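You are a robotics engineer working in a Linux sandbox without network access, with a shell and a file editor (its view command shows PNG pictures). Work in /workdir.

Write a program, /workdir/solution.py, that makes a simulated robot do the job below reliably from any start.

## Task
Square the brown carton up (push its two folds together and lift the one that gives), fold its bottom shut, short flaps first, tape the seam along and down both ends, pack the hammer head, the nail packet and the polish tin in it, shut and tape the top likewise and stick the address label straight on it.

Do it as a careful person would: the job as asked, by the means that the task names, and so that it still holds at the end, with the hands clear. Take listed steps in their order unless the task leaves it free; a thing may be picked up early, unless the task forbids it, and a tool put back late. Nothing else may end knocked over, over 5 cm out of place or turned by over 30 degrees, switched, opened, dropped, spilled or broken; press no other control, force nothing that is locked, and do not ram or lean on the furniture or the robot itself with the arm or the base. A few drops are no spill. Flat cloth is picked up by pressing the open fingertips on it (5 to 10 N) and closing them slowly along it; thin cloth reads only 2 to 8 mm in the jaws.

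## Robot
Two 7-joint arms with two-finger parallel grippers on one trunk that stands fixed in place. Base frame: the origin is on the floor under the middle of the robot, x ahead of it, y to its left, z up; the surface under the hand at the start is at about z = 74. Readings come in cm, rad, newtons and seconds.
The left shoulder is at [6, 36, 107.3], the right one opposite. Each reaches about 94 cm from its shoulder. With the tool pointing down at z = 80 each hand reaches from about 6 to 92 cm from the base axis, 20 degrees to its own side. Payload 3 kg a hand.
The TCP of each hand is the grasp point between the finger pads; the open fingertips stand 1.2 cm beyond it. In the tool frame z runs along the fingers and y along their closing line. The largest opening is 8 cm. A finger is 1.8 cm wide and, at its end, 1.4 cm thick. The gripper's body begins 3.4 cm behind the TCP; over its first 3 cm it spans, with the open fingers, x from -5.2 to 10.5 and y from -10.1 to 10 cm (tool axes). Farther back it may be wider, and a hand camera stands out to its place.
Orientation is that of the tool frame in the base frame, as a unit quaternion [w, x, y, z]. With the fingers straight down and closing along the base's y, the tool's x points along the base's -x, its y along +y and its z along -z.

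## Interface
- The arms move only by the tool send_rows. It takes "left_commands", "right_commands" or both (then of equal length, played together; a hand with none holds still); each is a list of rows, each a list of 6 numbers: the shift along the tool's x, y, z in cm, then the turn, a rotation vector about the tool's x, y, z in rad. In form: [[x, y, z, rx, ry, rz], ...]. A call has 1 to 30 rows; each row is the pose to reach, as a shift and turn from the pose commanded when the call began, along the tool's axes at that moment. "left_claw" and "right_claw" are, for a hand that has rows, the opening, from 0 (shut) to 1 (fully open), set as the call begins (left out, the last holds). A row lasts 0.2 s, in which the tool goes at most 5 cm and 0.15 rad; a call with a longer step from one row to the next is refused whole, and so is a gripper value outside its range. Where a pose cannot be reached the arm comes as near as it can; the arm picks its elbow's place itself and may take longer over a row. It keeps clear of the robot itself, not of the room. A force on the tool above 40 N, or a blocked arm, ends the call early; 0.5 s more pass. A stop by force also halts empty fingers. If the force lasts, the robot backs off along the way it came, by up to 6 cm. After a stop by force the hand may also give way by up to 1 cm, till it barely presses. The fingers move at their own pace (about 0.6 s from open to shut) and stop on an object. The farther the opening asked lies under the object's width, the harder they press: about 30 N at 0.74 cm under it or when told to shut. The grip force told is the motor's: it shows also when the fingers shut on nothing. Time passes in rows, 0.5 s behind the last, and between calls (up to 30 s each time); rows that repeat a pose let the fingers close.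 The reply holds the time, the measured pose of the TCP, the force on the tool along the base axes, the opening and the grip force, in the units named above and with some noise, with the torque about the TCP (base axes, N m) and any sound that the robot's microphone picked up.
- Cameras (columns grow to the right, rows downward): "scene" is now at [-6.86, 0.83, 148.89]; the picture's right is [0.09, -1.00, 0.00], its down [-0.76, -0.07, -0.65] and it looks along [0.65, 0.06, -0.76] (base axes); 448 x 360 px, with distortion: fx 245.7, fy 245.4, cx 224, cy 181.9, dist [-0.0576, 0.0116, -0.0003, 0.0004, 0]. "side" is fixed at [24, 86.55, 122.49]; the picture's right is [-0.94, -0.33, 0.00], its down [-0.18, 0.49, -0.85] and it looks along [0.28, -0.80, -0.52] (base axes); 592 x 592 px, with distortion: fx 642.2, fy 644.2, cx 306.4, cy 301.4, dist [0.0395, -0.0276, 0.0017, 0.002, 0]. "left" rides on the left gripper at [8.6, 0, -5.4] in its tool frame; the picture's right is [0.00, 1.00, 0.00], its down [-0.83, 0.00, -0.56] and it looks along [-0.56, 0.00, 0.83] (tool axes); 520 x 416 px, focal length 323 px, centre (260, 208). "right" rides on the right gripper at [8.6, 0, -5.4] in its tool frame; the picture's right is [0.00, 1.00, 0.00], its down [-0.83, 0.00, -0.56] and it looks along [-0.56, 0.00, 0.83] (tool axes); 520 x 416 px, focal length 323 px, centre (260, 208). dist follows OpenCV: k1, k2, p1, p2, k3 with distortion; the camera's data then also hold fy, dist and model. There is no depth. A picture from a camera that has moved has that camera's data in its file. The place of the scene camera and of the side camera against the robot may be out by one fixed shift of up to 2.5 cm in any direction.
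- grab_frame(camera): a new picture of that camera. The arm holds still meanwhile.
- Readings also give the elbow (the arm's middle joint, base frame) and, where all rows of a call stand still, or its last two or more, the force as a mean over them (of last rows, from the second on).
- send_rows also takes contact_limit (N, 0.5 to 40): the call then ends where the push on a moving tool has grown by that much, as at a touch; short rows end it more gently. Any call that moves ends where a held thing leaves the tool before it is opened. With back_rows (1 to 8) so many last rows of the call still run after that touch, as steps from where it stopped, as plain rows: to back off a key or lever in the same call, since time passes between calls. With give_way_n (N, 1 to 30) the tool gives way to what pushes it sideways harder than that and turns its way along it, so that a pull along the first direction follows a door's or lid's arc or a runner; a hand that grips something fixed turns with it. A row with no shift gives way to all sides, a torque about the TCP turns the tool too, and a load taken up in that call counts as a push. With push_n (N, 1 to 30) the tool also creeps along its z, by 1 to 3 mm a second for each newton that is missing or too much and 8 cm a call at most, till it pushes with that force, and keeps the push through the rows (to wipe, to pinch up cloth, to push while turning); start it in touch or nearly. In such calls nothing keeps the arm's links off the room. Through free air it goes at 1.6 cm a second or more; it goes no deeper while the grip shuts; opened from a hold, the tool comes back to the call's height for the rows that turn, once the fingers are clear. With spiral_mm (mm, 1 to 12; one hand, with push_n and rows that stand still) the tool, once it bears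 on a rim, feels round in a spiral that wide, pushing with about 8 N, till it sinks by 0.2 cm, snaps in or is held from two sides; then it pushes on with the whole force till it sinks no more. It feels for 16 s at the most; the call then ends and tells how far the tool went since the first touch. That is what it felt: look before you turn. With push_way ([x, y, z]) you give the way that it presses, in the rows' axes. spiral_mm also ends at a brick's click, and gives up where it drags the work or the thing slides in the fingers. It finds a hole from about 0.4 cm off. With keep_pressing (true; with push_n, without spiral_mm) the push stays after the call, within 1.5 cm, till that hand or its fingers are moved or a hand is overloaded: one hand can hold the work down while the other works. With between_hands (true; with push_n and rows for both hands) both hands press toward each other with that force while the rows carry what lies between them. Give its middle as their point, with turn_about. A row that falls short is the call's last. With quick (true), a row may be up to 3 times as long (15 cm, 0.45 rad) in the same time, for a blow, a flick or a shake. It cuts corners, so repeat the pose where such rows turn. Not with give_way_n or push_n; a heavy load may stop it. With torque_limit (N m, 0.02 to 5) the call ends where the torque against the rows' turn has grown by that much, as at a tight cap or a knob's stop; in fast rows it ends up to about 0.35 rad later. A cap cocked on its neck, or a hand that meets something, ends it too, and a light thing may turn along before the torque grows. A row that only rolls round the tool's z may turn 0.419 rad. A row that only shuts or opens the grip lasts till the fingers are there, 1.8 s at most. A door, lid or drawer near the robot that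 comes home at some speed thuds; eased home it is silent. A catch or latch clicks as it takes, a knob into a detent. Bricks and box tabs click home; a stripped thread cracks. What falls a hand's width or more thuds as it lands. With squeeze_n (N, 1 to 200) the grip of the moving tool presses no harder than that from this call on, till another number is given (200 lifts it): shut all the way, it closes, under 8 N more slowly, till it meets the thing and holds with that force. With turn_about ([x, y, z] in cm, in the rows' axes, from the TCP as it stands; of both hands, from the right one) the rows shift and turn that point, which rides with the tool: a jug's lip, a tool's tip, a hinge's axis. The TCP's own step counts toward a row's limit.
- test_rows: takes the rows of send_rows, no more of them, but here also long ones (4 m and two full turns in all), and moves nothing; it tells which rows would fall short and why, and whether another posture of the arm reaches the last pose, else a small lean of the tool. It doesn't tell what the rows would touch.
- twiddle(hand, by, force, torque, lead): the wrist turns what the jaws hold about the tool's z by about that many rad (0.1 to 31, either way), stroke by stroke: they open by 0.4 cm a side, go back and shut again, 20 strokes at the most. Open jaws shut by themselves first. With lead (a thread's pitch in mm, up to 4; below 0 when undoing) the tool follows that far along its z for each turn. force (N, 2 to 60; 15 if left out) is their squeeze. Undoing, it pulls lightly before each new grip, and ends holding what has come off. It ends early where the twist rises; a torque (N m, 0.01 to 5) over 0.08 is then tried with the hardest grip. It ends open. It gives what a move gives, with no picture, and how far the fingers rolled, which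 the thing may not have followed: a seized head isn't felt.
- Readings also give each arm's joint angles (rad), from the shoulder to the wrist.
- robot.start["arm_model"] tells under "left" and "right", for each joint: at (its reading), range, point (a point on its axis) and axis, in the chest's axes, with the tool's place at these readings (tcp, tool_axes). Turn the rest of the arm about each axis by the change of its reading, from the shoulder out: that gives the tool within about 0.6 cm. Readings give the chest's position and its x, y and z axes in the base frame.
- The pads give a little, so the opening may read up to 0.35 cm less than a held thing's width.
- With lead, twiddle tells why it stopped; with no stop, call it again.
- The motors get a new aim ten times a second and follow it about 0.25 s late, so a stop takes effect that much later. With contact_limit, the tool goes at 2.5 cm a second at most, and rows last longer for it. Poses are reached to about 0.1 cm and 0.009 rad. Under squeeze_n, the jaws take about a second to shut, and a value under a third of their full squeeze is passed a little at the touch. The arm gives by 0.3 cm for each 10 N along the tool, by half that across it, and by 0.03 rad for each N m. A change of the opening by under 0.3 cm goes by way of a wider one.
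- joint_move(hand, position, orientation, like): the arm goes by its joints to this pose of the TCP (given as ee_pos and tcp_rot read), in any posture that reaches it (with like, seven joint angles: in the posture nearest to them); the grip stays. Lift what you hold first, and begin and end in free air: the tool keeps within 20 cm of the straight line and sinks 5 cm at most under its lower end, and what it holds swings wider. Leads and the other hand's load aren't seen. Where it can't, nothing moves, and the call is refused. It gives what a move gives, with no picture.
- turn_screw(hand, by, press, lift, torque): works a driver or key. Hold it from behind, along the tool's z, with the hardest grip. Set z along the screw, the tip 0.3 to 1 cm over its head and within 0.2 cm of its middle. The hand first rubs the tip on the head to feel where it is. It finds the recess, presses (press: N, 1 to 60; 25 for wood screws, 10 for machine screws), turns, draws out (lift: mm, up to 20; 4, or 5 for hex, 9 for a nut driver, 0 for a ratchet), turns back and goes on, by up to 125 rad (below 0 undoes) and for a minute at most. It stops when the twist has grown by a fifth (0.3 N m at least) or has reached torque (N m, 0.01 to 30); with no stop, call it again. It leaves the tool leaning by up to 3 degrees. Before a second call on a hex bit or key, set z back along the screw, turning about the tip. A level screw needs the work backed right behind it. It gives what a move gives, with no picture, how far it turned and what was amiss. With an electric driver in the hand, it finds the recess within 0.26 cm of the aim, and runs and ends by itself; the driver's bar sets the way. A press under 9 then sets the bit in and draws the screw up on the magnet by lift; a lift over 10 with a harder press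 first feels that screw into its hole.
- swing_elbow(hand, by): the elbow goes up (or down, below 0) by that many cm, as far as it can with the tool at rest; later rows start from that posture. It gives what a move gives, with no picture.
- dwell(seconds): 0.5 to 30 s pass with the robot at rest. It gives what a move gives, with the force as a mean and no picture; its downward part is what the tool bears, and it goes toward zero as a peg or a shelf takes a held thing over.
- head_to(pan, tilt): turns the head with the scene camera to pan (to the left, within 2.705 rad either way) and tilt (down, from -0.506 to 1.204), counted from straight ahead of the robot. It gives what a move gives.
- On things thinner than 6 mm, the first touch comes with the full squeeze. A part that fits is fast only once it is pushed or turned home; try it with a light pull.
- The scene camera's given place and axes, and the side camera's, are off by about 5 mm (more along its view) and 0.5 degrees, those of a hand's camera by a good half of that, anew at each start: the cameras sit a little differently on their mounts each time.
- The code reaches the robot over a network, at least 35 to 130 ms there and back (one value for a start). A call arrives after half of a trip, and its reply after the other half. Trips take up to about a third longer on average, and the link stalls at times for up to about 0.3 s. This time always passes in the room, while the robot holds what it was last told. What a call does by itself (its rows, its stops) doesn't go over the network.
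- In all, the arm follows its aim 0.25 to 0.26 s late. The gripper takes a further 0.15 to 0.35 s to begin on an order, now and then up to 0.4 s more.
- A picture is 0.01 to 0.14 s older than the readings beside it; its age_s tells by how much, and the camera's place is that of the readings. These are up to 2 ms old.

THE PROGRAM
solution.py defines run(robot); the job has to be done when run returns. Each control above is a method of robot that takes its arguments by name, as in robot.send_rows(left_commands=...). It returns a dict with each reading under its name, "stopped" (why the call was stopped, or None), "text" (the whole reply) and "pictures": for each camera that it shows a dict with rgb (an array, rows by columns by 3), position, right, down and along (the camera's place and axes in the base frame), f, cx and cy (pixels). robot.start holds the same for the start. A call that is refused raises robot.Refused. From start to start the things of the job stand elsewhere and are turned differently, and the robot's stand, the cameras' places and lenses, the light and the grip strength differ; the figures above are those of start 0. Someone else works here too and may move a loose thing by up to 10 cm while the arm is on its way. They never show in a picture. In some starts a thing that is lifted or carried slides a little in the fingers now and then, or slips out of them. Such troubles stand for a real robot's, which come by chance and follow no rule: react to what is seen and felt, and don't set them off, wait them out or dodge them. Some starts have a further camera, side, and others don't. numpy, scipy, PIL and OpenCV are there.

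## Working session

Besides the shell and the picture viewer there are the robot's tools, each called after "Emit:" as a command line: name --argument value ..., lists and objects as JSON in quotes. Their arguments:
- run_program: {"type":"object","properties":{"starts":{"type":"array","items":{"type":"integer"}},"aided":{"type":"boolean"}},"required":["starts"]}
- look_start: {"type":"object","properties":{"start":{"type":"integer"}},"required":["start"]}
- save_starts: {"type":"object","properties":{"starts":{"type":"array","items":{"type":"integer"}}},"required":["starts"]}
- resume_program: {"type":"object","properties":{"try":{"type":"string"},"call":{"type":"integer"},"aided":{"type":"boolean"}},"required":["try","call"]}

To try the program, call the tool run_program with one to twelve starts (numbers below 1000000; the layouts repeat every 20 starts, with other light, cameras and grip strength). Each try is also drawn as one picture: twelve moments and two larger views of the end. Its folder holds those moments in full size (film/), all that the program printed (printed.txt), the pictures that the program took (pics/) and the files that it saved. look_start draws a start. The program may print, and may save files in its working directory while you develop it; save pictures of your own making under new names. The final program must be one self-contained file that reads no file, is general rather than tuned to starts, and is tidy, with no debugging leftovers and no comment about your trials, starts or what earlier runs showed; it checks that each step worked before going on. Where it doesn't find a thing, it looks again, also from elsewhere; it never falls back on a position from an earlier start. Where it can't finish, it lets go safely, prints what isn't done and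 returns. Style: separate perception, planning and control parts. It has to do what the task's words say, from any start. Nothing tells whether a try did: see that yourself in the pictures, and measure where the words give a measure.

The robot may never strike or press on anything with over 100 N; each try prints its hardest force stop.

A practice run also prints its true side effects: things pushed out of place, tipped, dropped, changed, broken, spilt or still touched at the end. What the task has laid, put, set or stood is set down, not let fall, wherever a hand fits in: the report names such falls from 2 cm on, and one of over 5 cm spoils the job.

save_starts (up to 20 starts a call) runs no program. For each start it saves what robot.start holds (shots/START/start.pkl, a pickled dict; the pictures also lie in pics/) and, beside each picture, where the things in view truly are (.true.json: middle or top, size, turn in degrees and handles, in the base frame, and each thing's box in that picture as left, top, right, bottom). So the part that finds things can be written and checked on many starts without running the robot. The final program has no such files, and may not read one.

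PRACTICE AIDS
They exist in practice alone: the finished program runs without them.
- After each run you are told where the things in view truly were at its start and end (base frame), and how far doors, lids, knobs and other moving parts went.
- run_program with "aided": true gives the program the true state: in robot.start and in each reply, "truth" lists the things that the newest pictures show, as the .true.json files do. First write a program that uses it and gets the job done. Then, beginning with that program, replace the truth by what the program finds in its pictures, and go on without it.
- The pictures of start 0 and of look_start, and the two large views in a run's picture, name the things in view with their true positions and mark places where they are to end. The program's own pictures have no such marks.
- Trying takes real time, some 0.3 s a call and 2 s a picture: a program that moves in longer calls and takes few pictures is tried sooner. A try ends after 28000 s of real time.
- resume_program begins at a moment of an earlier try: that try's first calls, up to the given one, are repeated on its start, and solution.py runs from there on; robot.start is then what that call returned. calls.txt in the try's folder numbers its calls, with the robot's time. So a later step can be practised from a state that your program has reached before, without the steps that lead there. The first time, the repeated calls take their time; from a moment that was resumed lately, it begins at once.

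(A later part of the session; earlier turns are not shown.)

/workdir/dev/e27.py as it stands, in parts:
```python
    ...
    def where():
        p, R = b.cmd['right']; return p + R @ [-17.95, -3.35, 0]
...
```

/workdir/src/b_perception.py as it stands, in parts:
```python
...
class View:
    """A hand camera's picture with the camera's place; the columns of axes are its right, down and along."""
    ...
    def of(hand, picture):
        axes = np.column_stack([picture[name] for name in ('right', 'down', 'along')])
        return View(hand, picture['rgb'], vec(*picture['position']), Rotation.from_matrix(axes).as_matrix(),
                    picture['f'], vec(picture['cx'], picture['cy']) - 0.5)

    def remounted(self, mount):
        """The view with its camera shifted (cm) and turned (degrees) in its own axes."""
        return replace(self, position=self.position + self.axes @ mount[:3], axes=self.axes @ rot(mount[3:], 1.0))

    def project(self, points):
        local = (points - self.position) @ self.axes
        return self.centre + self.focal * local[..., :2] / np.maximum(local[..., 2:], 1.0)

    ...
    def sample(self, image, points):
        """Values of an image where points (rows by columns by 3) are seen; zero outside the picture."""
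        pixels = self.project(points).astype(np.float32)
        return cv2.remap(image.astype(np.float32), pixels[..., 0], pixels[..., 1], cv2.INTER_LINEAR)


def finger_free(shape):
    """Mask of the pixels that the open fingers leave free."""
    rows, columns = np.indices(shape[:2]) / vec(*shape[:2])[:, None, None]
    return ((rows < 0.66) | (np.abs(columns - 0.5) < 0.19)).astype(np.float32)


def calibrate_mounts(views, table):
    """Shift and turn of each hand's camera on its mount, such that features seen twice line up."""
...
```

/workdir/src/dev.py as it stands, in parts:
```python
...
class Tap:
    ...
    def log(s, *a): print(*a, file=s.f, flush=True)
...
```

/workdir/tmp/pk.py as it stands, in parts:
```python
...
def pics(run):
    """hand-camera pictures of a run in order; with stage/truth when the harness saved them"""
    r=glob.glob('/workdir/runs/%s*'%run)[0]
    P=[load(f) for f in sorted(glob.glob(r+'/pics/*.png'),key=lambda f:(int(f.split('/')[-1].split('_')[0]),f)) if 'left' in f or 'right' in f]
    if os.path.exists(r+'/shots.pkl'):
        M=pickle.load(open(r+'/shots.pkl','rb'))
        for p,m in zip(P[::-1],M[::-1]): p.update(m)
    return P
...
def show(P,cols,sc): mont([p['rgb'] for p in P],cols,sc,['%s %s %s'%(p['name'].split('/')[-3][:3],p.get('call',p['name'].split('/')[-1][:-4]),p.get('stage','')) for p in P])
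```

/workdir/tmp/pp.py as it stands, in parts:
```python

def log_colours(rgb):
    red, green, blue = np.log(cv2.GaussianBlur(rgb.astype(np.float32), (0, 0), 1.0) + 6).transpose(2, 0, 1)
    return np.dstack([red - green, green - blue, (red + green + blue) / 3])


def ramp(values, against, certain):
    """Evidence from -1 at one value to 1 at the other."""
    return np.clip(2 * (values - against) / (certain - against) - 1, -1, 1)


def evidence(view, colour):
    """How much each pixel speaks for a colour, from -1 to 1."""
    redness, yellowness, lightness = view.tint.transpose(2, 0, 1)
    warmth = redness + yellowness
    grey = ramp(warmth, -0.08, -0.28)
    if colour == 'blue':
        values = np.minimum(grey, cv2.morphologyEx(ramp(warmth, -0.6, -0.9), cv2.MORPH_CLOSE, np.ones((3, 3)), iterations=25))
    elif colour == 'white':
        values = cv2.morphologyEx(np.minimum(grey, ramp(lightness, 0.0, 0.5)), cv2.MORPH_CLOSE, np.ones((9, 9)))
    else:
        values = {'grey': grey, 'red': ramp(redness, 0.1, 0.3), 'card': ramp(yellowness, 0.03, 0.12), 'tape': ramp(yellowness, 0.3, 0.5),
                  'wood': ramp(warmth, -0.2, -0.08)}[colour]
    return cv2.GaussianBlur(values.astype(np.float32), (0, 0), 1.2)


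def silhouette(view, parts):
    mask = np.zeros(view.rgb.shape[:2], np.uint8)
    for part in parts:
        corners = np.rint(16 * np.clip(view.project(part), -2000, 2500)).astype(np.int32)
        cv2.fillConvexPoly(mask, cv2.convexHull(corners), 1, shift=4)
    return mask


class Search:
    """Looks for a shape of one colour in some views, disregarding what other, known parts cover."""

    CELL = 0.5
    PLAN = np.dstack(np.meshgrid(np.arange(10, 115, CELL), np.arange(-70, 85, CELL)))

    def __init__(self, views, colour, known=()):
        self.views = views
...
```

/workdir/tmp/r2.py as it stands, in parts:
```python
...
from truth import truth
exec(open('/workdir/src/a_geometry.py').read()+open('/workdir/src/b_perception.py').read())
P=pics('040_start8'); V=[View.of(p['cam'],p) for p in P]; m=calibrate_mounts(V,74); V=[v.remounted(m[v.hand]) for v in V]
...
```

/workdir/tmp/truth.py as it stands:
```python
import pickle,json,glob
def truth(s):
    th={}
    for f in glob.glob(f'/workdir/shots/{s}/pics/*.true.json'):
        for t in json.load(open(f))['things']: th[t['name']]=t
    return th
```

```bash
cd /workdir; cat > src/a_geometry.py <<'E'
"""Square up, tape, fill, shut and label a carton with two arms.

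Lengths are in cm, forces in N, and angles in degrees unless a name says otherwise. A pose is a pair
(position of the TCP, matrix whose columns are the tool's axes). The parts of this file are geometry,
models, perception, planning, control and the job itself.
"""
import itertools
from dataclasses import dataclass, replace

import cv2
import numpy as np
from scipy import optimize
from scipy.spatial import ConvexHull
from scipy.spatial.transform import Rotation

# ======================================================================================================
# Geometry
# ======================================================================================================

EX, EY, EZ = np.eye(3)
SIDE = {'left': 1, 'right': -1}
TIP_REACH = 1.2         # the fingertips stand this far beyond the TCP
TIP_HALF = 0.9          # half a finger's width
FINGER = 1.4            # a finger's thickness
FULL_OPENING = 8.0


def vec(*values):
    return np.array(values, float)


def unit(v):
    return np.asarray(v, float) / np.linalg.norm(v, axis=-1, keepdims=True)


def sin(degrees):
    return np.sin(np.radians(degrees))


def cos(degrees):
    return np.cos(np.radians(degrees))


def bearing(v):
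    return np.degrees(np.arctan2(v[1], v[0]))


def wrap(degrees, period=360.0):
    """The equivalent angle nearest to zero."""
    return (degrees + period / 2) % period - period / 2


def rot(axis, degrees):
    return Rotation.from_rotvec(np.radians(degrees) * np.asarray(axis, float)).as_matrix()


def rotation_between(first, second):
    """Rotation vector (rad), in the first orientation's axes, that leads to the second."""
    return Rotation.from_matrix(first.T @ second).as_rotvec()


def tool_axes(z, x):
    z = unit(z)
    x = unit(x - z * (x @ z))
    return np.column_stack([x, np.cross(z, x), z])


def upright(yaw=0.0):
    """Fingers straight down; at yaw 0 they close along y and the camera is on the robot's side."""
    return rot(EZ, yaw) @ tool_axes(-EZ, -EX)


def lean(toward, degrees, camera_ahead):
    """Fingers tilted from the vertical toward a level direction, closing across that direction."""
    x = toward * cos(degrees) + EZ * sin(degrees)
    return tool_axes(toward * sin(degrees) - EZ * cos(degrees), x if camera_ahead else -x)


def tilt_and_yaw(axes):
    """The tilt (rotation vector, degrees) and the yaw for which axes = rot(tilt, 1) @ upright(yaw)."""
    across = np.cross(-EZ, axes[:, 2])
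    size = np.linalg.norm(across)
    tilt = across / (size + 1e-12) * np.degrees(np.arctan2(size, -axes[2, 2]))
    return tilt, bearing(-rot(tilt, -1.0) @ axes[:, 0])


def tip_at(point, axes, edge=0.0, reach=TIP_REACH):
    """Pose that puts the fingertips' middle, or their edge at tool x = edge, at a point."""
    return np.asarray(point, float) - axes @ vec(edge, 0, reach), axes


def shifted(pose, by):
    return pose[0] + np.asarray(by, float), pose[1]


def together(*moments):
    """Each hand's list of poses, from moments that give a pose by hand."""
    return {hand: [moment[hand] for moment in moments] for hand in moments[0]}


@dataclass(frozen=True, eq=False)
class Frame:
    """A place and a turn about the vertical."""
    origin: np.ndarray
    yaw: float = 0.0

    @property
    def axes(self):
        c, s = cos(self.yaw), sin(self.yaw)
        return np.array([[c, -s, 0], [s, c, 0], [0, 0, 1]])

    def to_base(self, points):
        return self.origin + np.asarray(points, float) @ self.axes.T

    def to_local(self, points):
        return (np.asarray(points, float) - self.origin) @ self.axes

    def pose(self, local):
        return self.to_base(local[0]), self.axes @ local[1]

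    def place(self, parts):
        return [self.to_base(part) for part in parts]

    def moved(self, by=(0, 0, 0), turn=0.0):
        return Frame(self.to_base(by), self.yaw + turn)

    def toward(self, other, share):
        return Frame(self.origin + (other.origin - self.origin) * share, self.yaw + (other.yaw - self.yaw) * share)

    def gap(self, other):
        return np.linalg.norm((other.origin - self.origin)[:2])


BASE = Frame(np.zeros(3))
E
cat > src/b_models.py <<'E'


# ======================================================================================================
# Models: a part is the corners of a convex solid, in a frame that stands on the table under its thing
# ======================================================================================================

TABLE_HEIGHT = 74.0
SHOULDER = {hand: vec(6, 36 * side, 107.3) for hand, side in SIDE.items()}
CAMERA_AT, CAMERA_TILT = vec(8.6, 0, -5.4), 34.2


def box(xs, ys, zs):
    return np.array(list(itertools.product(xs, ys, zs)), float)


def prism(outline, zs):
    return np.array([(x, y, z) for x, y in outline for z in zs], float)


def cylinder(x, y, radius, zs):
    return prism([(x + radius * cos(a), y + radius * sin(a)) for a in range(0, 360, 15)], zs)


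def hand_boxes(opening):
    """Fingers, body, motor, camera and wrist, in the tool frame."""
    inner = opening / 2
    fingers = [box((-TIP_HALF, TIP_HALF), (side * inner, side * (inner + thickness)), zs)
               for side in (1, -1) for thickness, zs in ((FINGER, (-1, TIP_REACH)), (2.9, (-3.4, -1)))]
    return fingers + [box((-2.7, 2.7), (-10.2, 10.2), (-10, -3.4)), box((-5.2, -2.7), (-1.7, 1.7), (-7.8, -4.2)),
                      box((7.5, 11.2), (-2.2, 2.2), (-8, -4.7)), box((-4.2, 4.2), (-4.2, 4.2), (-20, -10.5))]


@dataclass(frozen=True, eq=False)
class Thing:
    name: str
    colour: str
    parts: tuple            # the parts that show this colour
    period: float           # the turn after which it looks the same
    others: tuple = ()
    weight: float = 0.0

    @property
    def bulk(self):
        return self.parts + self.others

    @property
    def size(self):
        return np.ptp(np.vstack(self.parts), axis=0)


HAMMER = Thing('hammer head', 'grey', (prism([(-4.75, -1.5), (1.4, -1.5), (4.75, -0.35), (4.75, 0.35), (1.4, 1.5), (-4.75, 1.5)], (0, 3)),), 360)
PACKET = Thing('nail packet', 'blue', (box((-4, 4), (-2.25, 2.25), (0, 2.8)),), 180)
TIN = Thing('polish tin', 'red', (cylinder(0, 0, 2.7, (0, 3.2)),), 1)
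GUN = Thing('tape gun', 'red', (box((-15.3, -2.6), (-2.7, -0.6), (1.3, 4.5)), cylinder(3.8, 0.95, 5.35, (0.5, 5.5))), 360,
            (box((-3.5, 8.5), (-3.5, 2.5), (0, 0.5)), box((8.5, 15.4), (-6.3, -1.0), (0, 5.8))))
FEEDER = Thing('label feeder', 'grey', (box((-5.3, 5.7), (-5.9, 5.9), (0, 7.4)),), 90, (box((-8.4, -5), (-4, 4), (6.8, 7.5)),))
LABEL = Thing('address label', 'white', (box((-4.55, 4.55), (-2.9, 2.9), (0, 0.01)),), 180)
LEAFLET = Thing('leaflet', 'white', (np.array([(x, y, z) for x, z in ((0, 0.5), (16, 28.5), (20, 0)) for y in (-20.6, 20.6)]),), 360)
ITEMS = (HAMMER, PACKET, TIN)

FEEDER_TOP, LABEL_ON_FEEDER = 7.5, -3.75
GUN_GRIP, GUN_HANDLE = vec(-3.8, -1.7, 2.9), 2.2
ROLLER, ROLLER_RADIUS = vec(14.15, -5.05, 2.9), 1.2

# The carton. Flat or lying, its frame has x along the folds, the bottom toward -x and the short upper panel toward +y.
# Standing, x runs along the seam. A flap's angle is 0 in line with its wall and 90 when shut.
LENGTH, WIDTH, FLAP, CARD = 20.0, 14.0, 7.0, 0.35
END, FLANK = LENGTH / 2 + CARD, WIDTH / 2 + CARD
TUBE_HALF, FLAT_HALF = 11.6, (LENGTH + WIDTH) / 2
FLAT = Thing('brown carton', 'card', (box((-TUBE_HALF, TUBE_HALF), (-3, FLAT_HALF), (0, 0.35)),
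                                      box((-TUBE_HALF, TUBE_HALF), (-FLAT_HALF, 3), (0.9, 1.25)),
                                      box((-11.2, 11.2), (-FLAT_HALF, FLAT_HALF), (0.2, 0.9))), 180)


@dataclass(frozen=True)
class Stance:
    """Heights on the standing carton."""
    middle: float
    short_hinge: float
    long_hinge: float
    top: float


BOTTOM_UP, UPRIGHT = (Stance(middle, middle + 4.22, middle + 4.62, middle + 4.75) for middle in (TUBE_HALF, 4.75))


def flap_axes(outward, angle):
    """Direction from a flap's hinge to its edge, and the normal of its outer face."""
    return EZ * cos(angle) - outward * sin(angle), outward * cos(angle) + EZ * sin(angle)


@dataclass(frozen=True, eq=False)
class Carton:
    """The opened carton: lying (no stance; bends = angle of its walls) or standing (bends = left, right, short flaps)."""
    frame: Frame
    bends: tuple
    stance: Stance = None

    @property
    def bulk(self):
        if self.stance is None:
            run, rise = WIDTH * cos(self.bends[0]) / 2, WIDTH * sin(self.bends[0]) + 0.7
            return self.frame.place([np.vstack([box((-11.4, 11.4), (shift - 10.25, shift + 10.25), (z,)) for shift, z in ((run, 0), (-run, rise))])])
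        left, right, short = self.bends
        parts = [box((-END, END), (-FLANK, FLANK), (0, self.stance.long_hinge))]
        flaps = [(side * EY, angle, WIDTH, LENGTH, self.stance.long_hinge) for side, angle in ((1, left), (-1, right))]
        flaps += [(side * EX, short, LENGTH, WIDTH - CARD, self.stance.short_hinge) for side in (1, -1)]
        for outward, angle, apart, span, height in flaps:
            along, normal = flap_axes(outward, angle)
            corners = box((0, FLAP), (0, CARD), (-span / 2, span / 2)) @ np.array([along, normal, np.cross(EZ, outward)])
            parts.append(corners + outward * apart / 2 + EZ * height)
        return self.frame.place(parts)
E
rm src/a2_models.py; git init -q . 2>/dev/null; echo 'runs/
shots/
pics/
start0/
tmp/*.png' > .gitignore
python - <<'E'
old=open('/workdir/src/b_perception.py').read()
open('/workdir/src/c_perception.py','w').write(old+'''

def log_colours(rgb):
    red, green, blue = np.log(cv2.GaussianBlur(rgb.astype(np.float32), (0, 0), 1.0) + 6).transpose(2, 0, 1)
    return np.dstack([red - green, green - blue, (red + green + blue) / 3])


class Cameras:
    """Knows how the hand cameras sit on their mounts and how the table looks to each."""

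    def __init__(self, views, table):
        self.mounts = calibrate_mounts(views, table)
        ahead = np.dstack([*np.meshgrid(np.arange(45.0, 65), np.arange(-50.0, 60)), np.full((110, 20), table)])
        self.table_colour = {
            hand: np.median(np.vstack([view.sample(log_colours(view.rgb), ahead)[view.sample(finger_free(view.rgb.shape), ahead) > 0.99]
                                       for view in views if view.hand == hand]), axis=0) for hand in SIDE}

    def develop(self, view):
        return replace(view.remounted(self.mounts[view.hand]), valid=finger_free(view.rgb.shape),
                       tint=log_colours(view.rgb) - self.table_colour[view.hand])


def ramp(values, against, certain):
    """Evidence that goes from -1 at one value to 1 at the other."""
    return np.clip(2 * (values - against) / (certain - against) - 1, -1, 1)


def evidence(view, colour):
    """How much each pixel speaks for a colour, from -1 to 1."""
    redness, yellowness, lightness = view.tint.transpose(2, 0, 1)
    warmth = redness + yellowness
    grey = ramp(warmth, -0.06, -0.25)
    if colour == 'blue':
        values = np.minimum(grey, cv2.dilate(ramp(warmth, -0.56, -0.72), np.ones((61, 61))))
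    elif colour == 'white':
        values = cv2.morphologyEx(np.minimum(grey, ramp(lightness, 0.0, 0.5)), cv2.MORPH_CLOSE, np.ones((9, 9)))
    else:
        values = {'grey': grey, 'wood': -grey, 'red': ramp(redness, 0.1, 0.3), 'card': ramp(yellowness, 0.02, 0.1),
                  'tape': ramp(yellowness, 0.3, 0.5)}[colour]
    return cv2.GaussianBlur(values.astype(np.float32), (0, 0), 1.2)


def fill_parts(shape, outlines):
    """Mask of the convex hulls of some sets of pixels."""
    mask = np.zeros(shape, np.uint8)
    for pixels in outlines:
        cv2.fillConvexPoly(mask, cv2.convexHull(np.rint(16 * np.clip(pixels, -2000, 2500)).astype(np.int32)), 1, shift=4)
    return mask


def silhouette(view, parts):
    return fill_parts(view.rgb.shape[:2], [view.project(part) for part in parts])


CELL = 0.5
PLAN = np.dstack(np.meshgrid(np.arange(10, 115, CELL), np.arange(-70, 85, CELL)))


def within(frame, reach):
    """The plan's cells near a frame."""
    return np.linalg.norm(PLAN - frame.origin[:2], axis=2) < reach


class Search:
    """Looks for a shape of one colour in some views, disregarding what other, known parts cover."""

    def __init__(self, views, colour, known=()):
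        self.views = views
        self.weights = [view.valid * (1 - cv2.dilate(silhouette(view, known), np.ones((5, 5)))) for view in views]
        self.maps = [evidence(view, colour) * weight for view, weight in zip(views, self.weights)]

    def at(self, points):
        """The evidence at points (rows by columns by 3); zero where no view shows them."""
        total = sum(view.sample(values, points) for view, values in zip(self.views, self.maps))
        return total / (0.3 + sum(view.sample(weight, points) for view, weight in zip(self.views, self.weights)))

    def plan(self, height):
        return self.at(np.dstack([PLAN, np.full(PLAN.shape[:2], height)])).astype(np.float32)

    def spot(self, parts, height, yaws, allowed):
        """The (x, y, yaw) among the allowed cells at which the parts' footprint stands out best at a height."""
        plan = self.plan(height)
        reach = int(np.linalg.norm(np.vstack(parts)[:, :2], axis=1).max() / CELL) + 5
        best, found = -np.inf, None
        for yaw in yaws:
            inside = fill_parts((2 * reach + 1,) * 2, [(part @ rot(EZ, yaw).T)[:, :2] / CELL + reach for part in parts]).astype(np.float32)
            around = cv2.dilate(inside, np.ones((9, 9))) - inside
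            response = np.where(allowed, cv2.filter2D(plan, -1, inside / inside.sum() - around / around.sum()), -9)
            if response.max() > best:
                best, found = response.max(), vec(*PLAN[np.unravel_index(response.argmax(), response.shape)], yaw)
        return found

    def score(self, parts):
        return sum(np.vdot(silhouette(view, parts), values) for view, values in zip(self.views, self.maps))

    def fit(self, model, guess, steps):
        """The parameters, from a guess on, at which a model's silhouette covers the most evidence."""
        for share in (1.0, 0.4, 0.15):
            simplex = guess + np.vstack([np.zeros(len(guess)), share * np.diag(steps)])
            guess = optimize.minimize(lambda p: -self.score(model(p)), guess, method='Nelder-Mead',
                                      options={'initial_simplex': simplex, 'xatol': 0.02, 'fatol': np.inf, 'maxfev': 50 * len(guess)}).x
        return guess

    def contrast(self, parts):
        """Mean evidence inside the silhouette less that around it: near 2 for a perfect match."""
        sums = np.zeros((2, 2))
        for view, values, weight in zip(self.views, self.maps, self.weights):
            inside = silhouette(view, parts)
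            for k, mask in enumerate((inside, cv2.dilate(inside, np.ones((21, 21))) - inside)):
                sums[k] += np.vdot(mask, values), np.vdot(mask, weight)
        inside, around = sums[:, 0] / (sums[:, 1] + 100)
        return inside - around


GOOD_CONTRAST = 0.95


def level_frame(parameters, level):
    return Frame(vec(*parameters[:2], level), wrap(parameters[2]))


def find_thing(thing, views, level, known, allowed):
    """The frame of a thing that stands on a level among the allowed cells, or None."""
    search = Search(views, thing.colour, known)
    if thing is LEAFLET:
        guess = search.spot(thing.parts, level, range(-30, 31, 10), allowed)
    else:
        guess = search.spot(thing.parts, level + thing.size[2], np.arange(0, thing.period, 8), allowed)

    def model(parameters):
        return level_frame(parameters, level).place(thing.parts)

    found = search.fit(model, guess, (1, 1, 5))
    return level_frame(found, level) if search.contrast(model(found)) > GOOD_CONTRAST else None


def find_table(views, level):
    """Outline (x, y) of the part of the table that the views show."""
    wood = cv2.morphologyEx((Search(views, 'wood').plan(level) > 0.4).astype(np.uint8), cv2.MORPH_OPEN, np.ones((7, 7)))
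    _, patches, stats, _ = cv2.connectedComponentsWithStats(wood)
    return cv2.convexHull(PLAN[patches == 1 + stats[1:, cv2.CC_STAT_AREA].argmax()].astype(np.float32))


def find_feeder(views, level, known, allowed):
    """The feeder's frame, with x along its label and away from the label's free end, or None."""
    body = find_thing(FEEDER, views, level, known, allowed)
    label = body and find_thing(LABEL, views, level + FEEDER_TOP, (), within(body, 6))
    if not label:
        return None
    yaw = label.yaw if label.to_local(body.origin)[0] > 0 else wrap(label.yaw + 180)
    return Frame(label.origin, yaw).moved((-LABEL_ON_FEEDER, 0, -FEEDER_TOP))


def find_flat(views, level, known, allowed):
    """The flat carton's frame, or None. The slots between its upper flaps tell its two ends apart."""
    frame = find_thing(FLAT, views, level, known, allowed)
    if frame is None:
        return None

    def slot_darkness(candidate):
        strips = candidate.to_base(box(np.r_[-10.5:-5.4:0.5, 5.5:10.6:0.5], np.arange(1.5, 4.6, 0.15), (1.0,)).reshape(22, -1, 3))
        seen = [view.sample(view.tint[..., 2], strips).mean(axis=0) for view in views if view.sample(view.valid, strips).min() > 0.99]
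        return np.mean([np.median(profile) - profile.min() for profile in seen]) if seen else 0.0

    frame = max((frame, Frame(frame.origin, wrap(frame.yaw + 180))), key=slot_darkness)
    search = Search(views, FLAT.colour, known)
    return level_frame(search.fit(lambda p: level_frame(p, level).place(FLAT.parts), vec(*frame.origin[:2], frame.yaw), (0.4, 0.4, 2)), level)


def find_carton(views, guess, known):
    """The opened carton, near a guess and of its stance, or None."""
    search = Search(views, 'card', known)

    def carton(parameters):
        bends = tuple(parameters[3:]) or guess.bends
        return replace(guess, frame=level_frame(parameters, guess.frame.origin[2]), bends=bends)

    place = search.fit(lambda p: carton(p).bulk, vec(*guess.frame.origin[:2], guess.frame.yaw), (3, 3, 8))
    found = carton(search.fit(lambda p: carton(p).bulk, np.r_[place, guess.bends], (0.7, 0.7, 3) + (15,) * len(guess.bends)))
    return found if search.contrast(found.bulk) > GOOD_CONTRAST else None


def measure_tape(views, carton):
    """The share of the seam that tape covers, and how far it runs down the far and the near end."""
    frame, top = carton.frame, carton.stance.top
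    across = (-1.2, -0.6, 0.6, 1.2)
    seam = Search(views, 'tape').at(frame.to_base(box(np.arange(-9.5, 9.6, 0.5), across, (top,)).reshape(-1, 4, 3)))
    legs = []
    for side in (1, -1):
        facing = [view for view in views if side * frame.to_local(view.position)[0] > END + 3]
        wall = frame.to_base(box((side * END,), across, top - np.arange(0.5, 4.6, 0.25)).reshape(4, -1, 3))
        legs.append(0.25 * (1 + np.sum(Search(facing, 'tape').at(wall).mean(axis=0) > 0)) if facing else 0.0)
    return np.mean(seam.mean(axis=1) > 0), legs
''')
E
rm src/b_perception.py
cat > tmp/lib.py <<'E'
import sys,time,pickle,glob,os; sys.path.insert(0,'/workdir/tmp')
from pk import *
from truth import truth
exec(''.join(open(f).read() for f in sorted(glob.glob('/workdir/src/[a-f]_*.py'))))
np.set_printoptions(precision=2,suppress=True,linewidth=200)
def prep(P,n=8):
    V=[View.of(p['cam'],p) for p in P]; C=Cameras(V[:n],74.0); return [C.develop(v) for v in V]
def draw(v,parts,im=None,col=(0,255,0)):
    im=v.rgb.copy() if im is None else im
    c,_=cv2.findContours(silhouette(v,parts),cv2.RETR_LIST,cv2.CHAIN_APPROX_NONE); cv2.drawContours(im,c,-1,col,1); return im
def fs(f): return 'None' if f is None else '(%.1f,%.1f,%.1f)'%(*f.origin[:2],f.yaw)
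E
mv src/d_control.py src/e_control.py
cat > tmp/t1.py <<'E'
exec(open('/workdir/tmp/lib.py').read())
for s in (8,15,10):
    V=prep(pics('040_start%d'%s))[:8]; T=truth(s)
    t=find_table(V,74); print(s,t[:,0].min(0),t[:,0].max(0),len(t))
    L=find_thing(LEAFLET,V,74,(),True); k=L.place(LEAFLET.bulk); print(fs(L),Search(V,'white').contrast(k))
    F=find_feeder(V,74,k,True); print(fs(F),T.get('label feeder',{}).get('centre'),T.get('label feeder',{}).get('yaw'))
    G=find_thing(GUN,V,74,k,True); k+=G.place(GUN.bulk)+F.place(FEEDER.bulk)
    print(fs(find_flat(V,74,k,True)),[(t['centre'],t['axis']) for n,t in T.items() if n=='brown carton back wall'])
    P=find_thing(PACKET,V,74,k,True); print(fs(P),T['nail packet']['centre'],T['nail packet']['yaw'])
E
python tmp/t1.py
```

```text
8 [ 38.5 -67.5] [114.5  66. ] 17
(80.9,16.6,-3.9) 1.3758468128039576
(68.1,44.7,30.8) [67.9, 44.7, 77.7] -59.0
(58.9,9.5,-88.3) [([51.5, 9.1, 75.1], [-0.04, 1.0, 0.0])]
(47.8,34.7,11.5) [47.7, 34.7, 75.4] 12.0
15 [ 22.5 -67.5] [96.5 63.5] 15
(67.8,2.1,-0.8) 1.3991838706157864
(51.2,35.8,-17.0) [51.3, 35.8, 77.7] -107.0
(46.4,-0.7,-53.9) [([40.8, -4.8, 75.1], [-0.59, 0.81, 0.0])]
(37.3,38.0,9.4) [37.5, 38.0, 75.4] -172.0
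10 [ 48.  -67.5] [114.5  69. ] 16
(94.9,7.6,-0.4) 1.482410558546067
(83.8,39.3,4.7) None None
(64.5,4.7,22.0) [([67.1, -1.7, 75.1], [-0.92, -0.38, 0.0])]
(64.6,40.0,154.3) [64.5, 40.1, 75.4] 154.0
```

```bash
cd /workdir; cat > src/d_planning.py <<'E'


# ======================================================================================================
# Planning: poses in the carton's frame, unless a function says otherwise
# ======================================================================================================

SEAM_YAW = -25.0                # both arms reach both ends of a seam that runs this way
FLAT_FROM_SITE = (-4, 3, 0)
TRAVEL_HEIGHT, CARRY_HEIGHT = 31.0, 15.0
SURVEY = ((48, 22, 46, 0, 10), (44, 30, 42, 55, 36), (66, 28, 45, 105, 25))     # x, y from the middle, z, heading, tilt
SECOND_SURVEY = ((44, 46, 44, 10, 14), (62, 42, 46, 20, 22), (52, 8, 46, 30, 18))
PACKING = {HAMMER: (3.5, 3.0, 0), PACKET: (3.3, -2.0, 0), TIN: (-4.0, -0.5, 180)}   # x, y and yaw of the hand


def viewpoint(eye, heading, tilt):
    """Pose that puts the hand's camera at eye, looking toward a heading at a tilt from the vertical."""
    axes = rot(EZ, heading) @ rot(EY, CAMERA_TILT - tilt) @ upright()
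    return np.asarray(eye, float) - axes @ CAMERA_AT, axes


def survey_poses(x, aside, z, heading, tilt):
    return {hand: viewpoint((x, 6 + side * aside, z), -side * heading, tilt) for hand, side in SIDE.items()}


def lookout_poses():
    """Two views from opposite corners, in the site's frame, that show all four walls."""
    return {hand: viewpoint(eye, bearing(-eye), 42) for hand, eye in (('left', vec(-11, 24, 37)), ('right', vec(13, -24, 37)))}


def wrist_turn(hand, pose):
    """How far a pose (base frame) turns the wrist from the middle of its range."""
    return wrap(tilt_and_yaw(pose[1])[1] - bearing(pose[0] - SHOULDER[hand]) - 43)


def strain(hand, pose):
    """How hard a low pose (base frame) with the fingers down is for an arm; it is out of reach from 1 on."""
    return max(abs(np.linalg.norm((pose[0] - SHOULDER[hand])[:2]) - 53) / 22, abs(wrist_turn(hand, pose)) / 145)


def travel_way(hand, start, goal, height):
    """Poses (base frame) up to a height, across with the wrist turning within its range, and down to the goal."""
    ends = [vec(*pose[0][:2], max(pose[0][2], height)) for pose in (start, goal)]
    tilts = [tilt_and_yaw(pose[1])[0] for pose in (start, goal)]
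    yaws = [wrist_turn(hand, pose) + bearing(pose[0] - SHOULDER[hand]) + 43 for pose in (start, goal)]

    def blend(pair, share):
        return pair[0] + (pair[1] - pair[0]) * share

    return [(blend(ends, t), rot(blend(tilts, t), 1.0) @ upright(blend(yaws, t))) for t in (0, 1 / 3, 2 / 3, 1)] + [goal]


# ---- squaring up

OPENING = np.array([
    # wall angle, tilt of the lower wall, its shift, left lean, right lean, how far the fold lies up the right fingers, squeeze
    (7, 0, 0, 4, -4, 0.5, 0.72), (14, 0, 0, 4, -2, 0.6, 0.6), (24, 0, 0, 4, 0, 0.7, 0.28), (30, 0, -7, 4, 0, 0.75, 0.2),
    (50, 0, -10, 25, 0, 0.75, 0.15), (65, 0, -10, 45, 0, 0.9, 0.1), (80, 0, -10, 48, 0, 2, 0.1),
    (100, 18, -10, 60, 0, 2, 0.1), (134, 38.4, -10, 73, 13, 2, 0.1)])
EASING = np.array([OPENING[-1], (101, 16, -10, 65, 5, 2, 0), (85, 10, -10, 60, 0, 2, 0)])


def fold_grip(gap, lift=0.0):
    """Fingertips at the flat carton's two folds, a gap from each."""
    return {'left': tip_at((0, FLAT_HALF + gap, 0.2 + lift), lean(-EY, 4, True), TIP_HALF),
            'right': tip_at((0, -FLAT_HALF - gap, 0.35 + lift), lean(EY, -4, False), -TIP_HALF)}


def opening_poses(angle, tilt, shift, left_lean, right_lean, lag, squeeze):
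    rise = angle - tilt
    along, normal = vec(0, -cos(rise), sin(rise)), vec(0, sin(rise), cos(rise))
    lower_fold = vec(0, FLAT_HALF - LENGTH + shift, 0.38)
    left_fold, right_fold = lower_fold + LENGTH * vec(0, cos(tilt), sin(tilt)), lower_fold + WIDTH * along
    raised = 2 * TIP_HALF * sin(min(left_lean, 48)) - 0.3
    on_wall = max((raised - CARD * cos(rise)) / sin(rise), 0) * along + CARD * normal
    return {'left': tip_at(left_fold + vec(0, on_wall[1] - squeeze, raised), lean(-EY, left_lean, True), TIP_HALF),
            'right': tip_at(right_fold + vec(0, squeeze - CARD * sin(rise), 0), lean(EY, right_lean, False), -TIP_HALF, TIP_REACH - lag)}


def opening_way(keys):
    moments = []
    for first, second in zip(keys, keys[1:]):
        count = int(max(np.abs(second - first)[[0, 2, 3]] / (2, 1, 4))) + 1
        moments += [opening_poses(*key) for key in np.linspace(first, second, count + 1)[1:]]
    return together(*moments)


# ---- turning the carton over between the hands

def standing_grip(share, gap):
    """Fingertips on the short walls, from the carton's middle, at a share of the quarter turn that stands it up."""
    return {hand: tip_at(side * (END + gap) * EY, rot(EY, 90 * share - 35) @ lean(-side * EY, 58, True), TIP_HALF)
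            for hand, side in SIDE.items()}


def overturning_grip(share, gap):
    """Fingertips on the long walls, from the carton's middle, at a share of the half turn."""
    turn, edge = rot(EY, 180 * share), -TIP_HALF if share < 0.5 else TIP_HALF
    return {hand: tip_at(turn @ vec(0, side * (FLANK + gap), -1.1 - edge), turn @ lean(-side * EY, 65 + 50 * share, False), edge)
            for hand, side in SIDE.items()}


def held_at(frame, grip):
    return {hand: frame.pose(pose) for hand, pose in grip.items()}


def flap_pinch(height):
    """The left hand astride the long flap on its side."""
    return vec(0, WIDTH / 2 + CARD / 2, BOTTOM_UP.long_hinge + height), upright()


# ---- folding flaps; reach is the contact's distance from the hinge

def on_flap(hinge, outward, angle, reach, axes, corners, face=1):
    """Pose in which the foremost of some fingertip corners (tool frame) touches a flap's outer (1) or inner (-1) face."""
    along, normal = flap_axes(outward, angle)
    corners = np.asarray(corners, float) @ axes.T
    depth = (CARD if face > 0 else 0) - face * (face * corners @ normal).min()
    return hinge + along * (reach - corners.mean(axis=0) @ along) + normal * depth, axes


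TIP_EDGES = ((TIP_HALF, 0, TIP_REACH), (-TIP_HALF, 0, TIP_REACH))


def short_flap_poses(stance, angle, reach):
    """Each open hand folds a short flap with its inner finger."""
    poses = {}
    for hand, side in SIDE.items():
        outward = -side * EX
        inner_tip = [(0, -side * y, TIP_REACH) for y in (FULL_OPENING / 2, FULL_OPENING / 2 + FINGER)]
        axes = tool_axes(-outward * sin(15) - EZ * cos(15), -EY)
        poses[hand] = on_flap(outward * LENGTH / 2 + EZ * stance.short_hinge, outward, angle, reach, axes, inner_tip)
    return poses


def long_hinge(stance, side, x=0.0):
    return vec(x, side * WIDTH / 2, stance.long_hinge)


def long_flap_poses(stance, angle, reach):
    """Both hands fold the long flaps near the far end, which leaves room for the left hand to straddle the seam."""
    return {hand: on_flap(long_hinge(stance, side, 7), side * EY, angle, reach, lean(-side * EY, 45, False), TIP_EDGES)
            for hand, side in SIDE.items()}


def splaying_poses(angle, reach):
    return {hand: on_flap(long_hinge(UPRIGHT, side), side * EY, angle, reach, lean(-side * EY, 25, False), TIP_EDGES, -1)
            for hand, side in SIDE.items()}


def raising_poses(angle, reach):
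    poses = {}
    for hand, side in SIDE.items():
        axes = lean(-side * EY, 55, True)
        edge = min(TIP_EDGES, key=lambda corner: (axes @ corner) @ flap_axes(side * EY, angle)[1])
        poses[hand] = on_flap(long_hinge(UPRIGHT, side), side * EY, angle, reach, axes, [edge])
    return poses


STRADDLE_OPENING = 6.4


def straddling_pose(stance, angle, reach):
    """The left hand folds its flap with the outer finger, so that the other finger comes down across the seam."""
    return on_flap(long_hinge(stance, 1, -6), EY, angle, reach, lean(EX, 25, False), [(TIP_HALF, STRADDLE_OPENING / 2, TIP_REACH)])


def steadying_pose(stance, height):
    """The left hand on the lid beside the tape's way."""
    return tip_at((0, 5.3, stance.top + height), lean(-EY, 45, False), TIP_HALF)


# ---- taping

GUN_GRASP = (GUN_GRIP, upright())
ROLLER_IN_HAND = upright().T @ (ROLLER - GUN_GRIP)
FAR_TILT, NEAR_TILT = 25.0, -75.0


def roller_pose(x, z, tilt, y=0.0):
    """Pose for the gun's roller at (x, y, z); at tilt 0 the gun hangs straight down, and above 0 its handle leans toward +x."""
    axes = rot(EY, tilt) @ tool_axes(EY, EZ)
    return vec(x, y, z) - axes @ ROLLER_IN_HAND, axes


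def leg_end(stance):
    """Height at which the tape begins and ends; the two seams' legs do not meet."""
    return stance.top - 4.4


def cutting_pose(wall, z, tilt):
    """The gun tipped up on the near wall, with whichever of roller and blade is foremost on it."""
    return roller_pose(wall - max(ROLLER_RADIUS, 2.55 * cos(tilt) + 1.05 * sin(tilt)), z, tilt)


# ---- labelling

LABEL_PLACE = vec(0, 3.7, UPRIGHT.top)
LABEL_PITCH, LABEL_ASIDE = 42.0, 1.2


def label_axes(pitch):
    """The left hand holding the label's end from behind and from the left, the label pointing along +x and down by a pitch."""
    return rot(EY, pitch) @ tool_axes(EX * cos(50) - EY * sin(50), -EY * cos(50) - EX * sin(50))


def label_scoop():
    """In the feeder's frame: the open fingers around the label's end, and the shut ones with that end bent up."""
    along, normal = rot(EY, LABEL_PITCH) @ EX, rot(EY, LABEL_PITCH) @ EZ
    held = vec(LABEL_ON_FEEDER - 1.5, LABEL_ASIDE, FEEDER_TOP) - 2.86 * along
    return (held - 1.2 * normal + 0.65 * along, label_axes(LABEL_PITCH)), (held, label_axes(LABEL_PITCH))


def label_laying_pose(behind, above):
    """The left hand, behind and above the place of the label's far end."""
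    return LABEL_PLACE + vec(4.5 - behind, LABEL_ASIDE, above), label_axes(45)


def label_pinning_pose(height):
    return tip_at(LABEL_PLACE + vec(3.1, -1.2, height), lean(EY, 25, False), TIP_HALF)


# ---- keeping clear

def cloud(parts, spacing=1.4):
    """Points that fill boxes whose sides run along the axes."""
    return np.vstack([box(*[np.linspace(low, high, 2 + int((high - low) / spacing)) for low, high in zip(part.min(axis=0), part.max(axis=0))])
                      for part in parts])


def hand_points(pose, opening):
    return pose[0] + cloud(hand_boxes(opening)) @ pose[1].T


def thinned(points):
    return np.unique(np.round(points / 0.7), axis=0) * 0.7


class Obstacles:
    """Tells how far points keep from some parts."""

    def __init__(self, parts):
        self.faces = [np.unique(ConvexHull(part).equations.round(4), axis=0) for part in parts]

    def clearance(self, points):
        return min([(points @ faces[:, :3].T + faces[:, 3]).max(axis=1).min() for faces in self.faces], default=np.inf)


def working_space():
    """Points that the hands, the gun and the carton pass during the whole job, in the site's frame."""
    flat, across, seam = BASE.moved(FLAT_FROM_SITE), BASE.moved(turn=-90), BASE.moved(turn=SEAM_YAW)
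    moments = [(flat, fold_grip(1.5))] + [(flat, opening_poses(*key)) for key in OPENING]
    moments += [(BASE.moved((-4, 0, 7.3)), standing_grip(0, 3)), (BASE.moved((0, 0, BOTTOM_UP.middle)), standing_grip(1, 3))]
    moments += [(seam.moved((0, 0, UPRIGHT.middle)), overturning_grip(1, 3)), (across, short_flap_poses(BOTTOM_UP, -25, 5.5))]
    moments += [(seam, poses) for poses in (splaying_poses(-110, 4.2), splaying_poses(-155, 4.2), raising_poses(-108, 9.5),
                                            short_flap_poses(UPRIGHT, -25, 5.5))]
    points = [hand_points(frame.pose(pose), 5) for frame, poses in moments for pose in poses.values()]
    gun = (cloud(GUN.bulk) - GUN_GRIP) @ upright()
    for pose in (roller_pose(END + 3, leg_end(UPRIGHT), FAR_TILT), roller_pose(-END - 2, leg_end(UPRIGHT), NEAR_TILT)):
        position, axes = seam.pose(pose)
        points += [hand_points((position, axes), GUN_HANDLE), position + gun @ axes.T]
    points += [flat.to_base(cloud(FLAT.parts)), cloud([box((-13, 13), (-14, 14), (0, 4))])]
    points = np.vstack(points)
    return thinned(points[(points[:, 2] < 10) | (points[:, 0] > 14)])


def inside_table(table, point):
    return cv2.pointPolygonTest(table, tuple(map(float, point[:2])), True)


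def choose_site(fixed, table, level):
    """Where to work on the carton: clear of what must stay put, well on the table and in easy reach."""
    obstacles, space = Obstacles(fixed), working_space()

    def merit(site):
        room = min(obstacles.clearance(site.to_base(space)), inside_table(table, site.origin) - 10)
        return min(room, 2.5) - 0.06 * np.linalg.norm((site.origin - (54, 6, level)) * (1, 0.6, 0))

    return max((Frame(vec(x, y, level)) for x in np.arange(36, 64, 1.0) for y in np.arange(-10, 22, 1.0)), key=merit)


def plan_slide(start, goal, fixed, loose, table):
    """Frames that take the flat carton to a goal: straight, or by way of a place with room to turn it."""
    outline = cloud([box((-TUBE_HALF, TUBE_HALF), (y,), (1,)) for y in (-FLAT_HALF, FLAT_HALF)]
                    + [box((x,), (-FLAT_HALF, FLAT_HALF), (1,)) for x in (-TUBE_HALF, TUBE_HALF)])
    hindrances = ((10, Obstacles(fixed)), (1, Obstacles(loose)))

    def frames(stops):
        return [first.toward(second, share) for first, second in zip(stops, stops[1:])
                for share in np.linspace(0, 1, 2 + int(first.gap(second) + abs(second.yaw - first.yaw) / 3))[1:]]

    def cost(way):
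        return sum(0.05 + max(0, 6 - inside_table(table, frame.origin)) ** 2
                   + sum(weight * max(0, 2 - obstacles.clearance(frame.to_base(outline))) ** 2 for weight, obstacles in hindrances) for frame in way)

    turning_places = [goal.origin + (x, y, 0) for x in range(-6, 9, 2) for y in range(-8, 9, 2)]
    way = min([frames([start, goal])] + [frames([start, Frame(place, start.yaw), Frame(place, goal.yaw), goal]) for place in turning_places], key=cost)
    return way, np.vstack([frame.to_base(cloud(FLAT.parts, 2.0)) for frame in way])


def sliding_poses(turn, height):
    """Both hands on the flat carton, placed so that they keep side by side while it turns."""
    line = BASE.moved(turn=turn / 2)
    return {hand: line.pose(tip_at((0, side * 9, height), upright(-side * 90))) for hand, side in SIDE.items()}


def grasp_opening(item):
    return min(item.size[1] + 2.4, FULL_OPENING)


def plan_grasp(item, place, obstacles):
    """The hand and its pose (base frame) for lifting an item, or None where no hand gets at it."""
    options = []
    for turn in range(0, 360, 15 if item is TIN else 180):
        pose = place.pose((vec(0, 0, item.size[2] - 0.4), upright(turn)))
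        room = obstacles.clearance(hand_points(pose, grasp_opening(item)))
        options += [(min(room, 1.5) - strain(hand, pose), hand, pose) for hand in SIDE if room > 0.5 and strain(hand, pose) < 1]
    return max(options, key=lambda option: option[0])[1:] if options else None


def plan_drag(item, place, obstacles, table, good):
    """The hand, its pose (base frame) and the shortest shift that drags an item to a good place, or None."""
    body, top = place.to_base(cloud(item.parts)), place.to_base((0, 0, item.size[2]))
    needed = min(obstacles.clearance(body), 1.0) - 0.05
    poses = [tip_at(top, lean(rot(EZ, yaw) @ EX, degrees, True), -TIP_HALF * (degrees > 0)) for degrees in (0, 18) for yaw in range(0, 360, 30)]
    for distance, heading in itertools.product(range(3, 25, 2), range(0, 360, 20)):
        shift = distance * vec(cos(heading), sin(heading), 0)
        shifts = np.linspace(0, 1, distance // 2 + 2)[:, None] * shift
        if (inside_table(table, top + shift) < 5 or min(obstacles.clearance(body + step) for step in shifts) < needed
                or not good(Frame(place.origin + shift, place.yaw))):
            continue
        options = [(max(strain(hand, pose), strain(hand, shifted(pose, shift))) + 0.1 * (k >= 12), hand, pose)
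                   for k, pose in enumerate(poses) for hand in SIDE]
        for effort, hand, pose in sorted(options, key=lambda option: option[0]):
            points = hand_points(pose, 0)
            if effort < 1 and min(obstacles.clearance(points + step) for step in shifts) > 0.7:
                return hand, pose, shift
    return None
E
cat > src/e_control.py <<'E'


# ======================================================================================================
# Control
# ======================================================================================================

class Trouble(Exception):
    """A step did not go as planned."""


class Hands:
    """Moves the two hands along lists of poses and keeps track of what they were last told."""

    ROWS_PER_CALL = 30
    STIFFNESS = 33.0        # N for each cm that a hand gives
    TWIST = 0.03            # rad that it gives for each N m
    EASY_JOINTS = (0.0, -0.3, 0.0, 2.3, 0.0, 1.05, -0.7)

    def __init__(self, robot):
        self.robot = robot
        self.reading = robot.start
        self.aim = {hand: self.pose(hand) for hand in SIDE}

    def pose(self, hand):
        w, x, y, z = self.reading[hand + '_tcp_rot']
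        return vec(*self.reading[hand + '_ee_pos']), Rotation.from_quat([x, y, z, w]).as_matrix()

    def force(self, hand):
        return vec(*self.reading[hand + '_ft_force'])

    def load(self, *hands):
        return max(np.linalg.norm(self.force(hand)) for hand in hands)

    def width(self, hand):
        return self.reading[hand + '_grip_width']

    def heard(self, sound):
        return any(sound in line for line in self.reading['text'].splitlines() if line.startswith('heard'))

    def view(self, hand):
        return View.of(hand, self.robot.grab_frame(camera=hand)['pictures'][hand])

    def wait(self, seconds):
        for part in np.diff(np.linspace(0, seconds, 2 + int(seconds / 30.01))):
            self.reading = self.robot.dwell(seconds=float(part))

    def unloaded_pose(self, hand):
        """The measured pose less what the hand gives under its load."""
        position, axes = self.pose(hand)
        if self.load(hand) < 2.5:
            return position, axes
        twist = Rotation.from_rotvec(-self.TWIST * vec(*self.reading[hand + '_ft_torque'])).as_matrix()
        return position - self.force(hand) / self.STIFFNESS, twist @ axes

    def move(self, frame=BASE, step=4.5, swing=0.14, hold=1, opening=None, limits=None, **ways):
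        """Move hands together through their poses (left=[...], right=[...]), given in a frame.

        step (cm) and swing (rad) bound a row, hold rows end the move, opening (cm) is set as it begins and limits go
        to send_rows. Returns whether a contact limit ended the move; any other stop raises Trouble.
        """
        limits = limits or {}
        paths = self._paths({hand: [frame.pose(pose) for pose in way] for hand, way in ways.items()}, step, swing, hold)
        claws = {} if opening is None else {hand + '_claw': float(np.clip(opening / FULL_OPENING, 0, 1)) for hand in ways}
        for first in range(0, len(next(iter(paths.values()))), self.ROWS_PER_CALL):
            part = {hand: path[first:first + self.ROWS_PER_CALL] for hand, path in paths.items()}
            rows = {hand + '_commands': self._rows(hand, poses) for hand, poses in part.items()}
            self.reading = self.robot.send_rows(**rows, **claws, **limits)
            stopped = self.reading['stopped']
            strayed = [hand for hand, poses in part.items() if not self._arrive(hand, poses[-1], limits.get('push_way'))]
            if stopped and 'contact_limit' in limits and 'as much as was asked' in self.reading['text']:
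                return True
            if stopped or strayed:
                raise Trouble(f'a move was stopped ({stopped})' if stopped else f'the {strayed[0]} hand fell short')
        return False

    def go(self, hand, *poses, **options):
        return self.move(**options, **{hand: poses})

    def shift(self, hand, *offsets, frame=BASE, **options):
        """Move one hand by offsets from its aim, along a frame's axes."""
        return self.go(hand, *[shifted(self.aim[hand], frame.axes @ offset) for offset in offsets], **options)

    def travel(self, height, frame=BASE, opening=None, hold=1, **goals):
        """Bring hands to their goals by way of a height (base frame)."""
        self.move(opening=opening, hold=hold, **{hand: travel_way(hand, self.aim[hand], frame.pose(goal), height) for hand, goal in goals.items()})

    def grip(self, hand, opening, rows=5):
        self.go(hand, opening=opening, hold=rows)

    def touch(self, hand, pose, force, frame=BASE, step=0.4):
        """Move toward a pose until the hand meets something; returns whether it did."""
        return self.go(hand, pose, frame=frame, step=step, limits={'contact_limit': force})

    def push(self, force, way=-EZ, frame=BASE, keep=False, hold=5, step=0.6, swing=0.05, **ways):
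        """Go through poses, or stand, while pressing with a force; way is along the frame's axes."""
        limits = {'push_n': force, 'push_way': (self.aim[next(iter(ways))][1].T @ frame.axes @ way).tolist()}
        self.move(frame, step, swing, hold, limits={**limits, 'keep_pressing': True} if keep else limits, **ways)

    def unwind(self, hand):
        """Bring an arm that stands in free air back to an easy posture if it has wound itself up."""
        joints = vec(*self.reading[hand + '_joint angles'])
        if np.abs(joints[[2, 4]]).max() > 1.2:
            position, axes = self.aim[hand]
            x, y, z, w = Rotation.from_matrix(axes).as_quat().tolist()
            self.reading = self.robot.joint_move(hand=hand, position=position.tolist(), orientation=[w, x, y, z], like=list(self.EASY_JOINTS))
            self.aim[hand] = self.pose(hand)

    def _paths(self, ways, step, swing, hold):
        paths = {hand: [] for hand in ways}
        last = {hand: self.aim[hand] for hand in ways}
        for k in range(max(len(way) for way in ways.values())):
            goal = {hand: way[k] if k < len(way) else last[hand] for hand, way in ways.items()}
            moves = {hand: (goal[hand][0] - last[hand][0], rotation_between(last[hand][1], goal[hand][1])) for hand in ways}
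            count = int(np.ceil(max(max(np.linalg.norm(d) / step, np.linalg.norm(r) / swing) for d, r in moves.values()) - 1e-6))
            for hand, (d, r) in moves.items():
                paths[hand] += [(last[hand][0] + d * t, last[hand][1] @ Rotation.from_rotvec(r * t).as_matrix())
                                for t in np.linspace(0, 1, count + 1)[1:]]
            last = goal
        return {hand: path + [last[hand]] * hold for hand, path in paths.items()}

    def _rows(self, hand, poses):
        position, axes = self.aim[hand]
        return [(axes.T @ (p - position)).tolist() + rotation_between(axes, r).tolist() for p, r in poses]

    def _arrive(self, hand, goal, push_way):
        """Bring the aim up to date after a call; returns whether the hand came to its goal."""
        position, axes = self.unloaded_pose(hand)
        if push_way is not None:
            way = self.aim[hand][1] @ push_way
            goal = shifted(goal, way * (way @ (position - goal[0])))
        load = self.load(hand)
        arrived = (np.linalg.norm(position - goal[0]) < 0.9 + 0.03 * load
                   and np.linalg.norm(rotation_between(axes, goal[1])) < 0.06 + 0.003 * load)
        self.aim[hand] = goal if arrived and not self.reading['stopped'] else (position, axes)
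        return arrived
E
```

```text
(no output)
```

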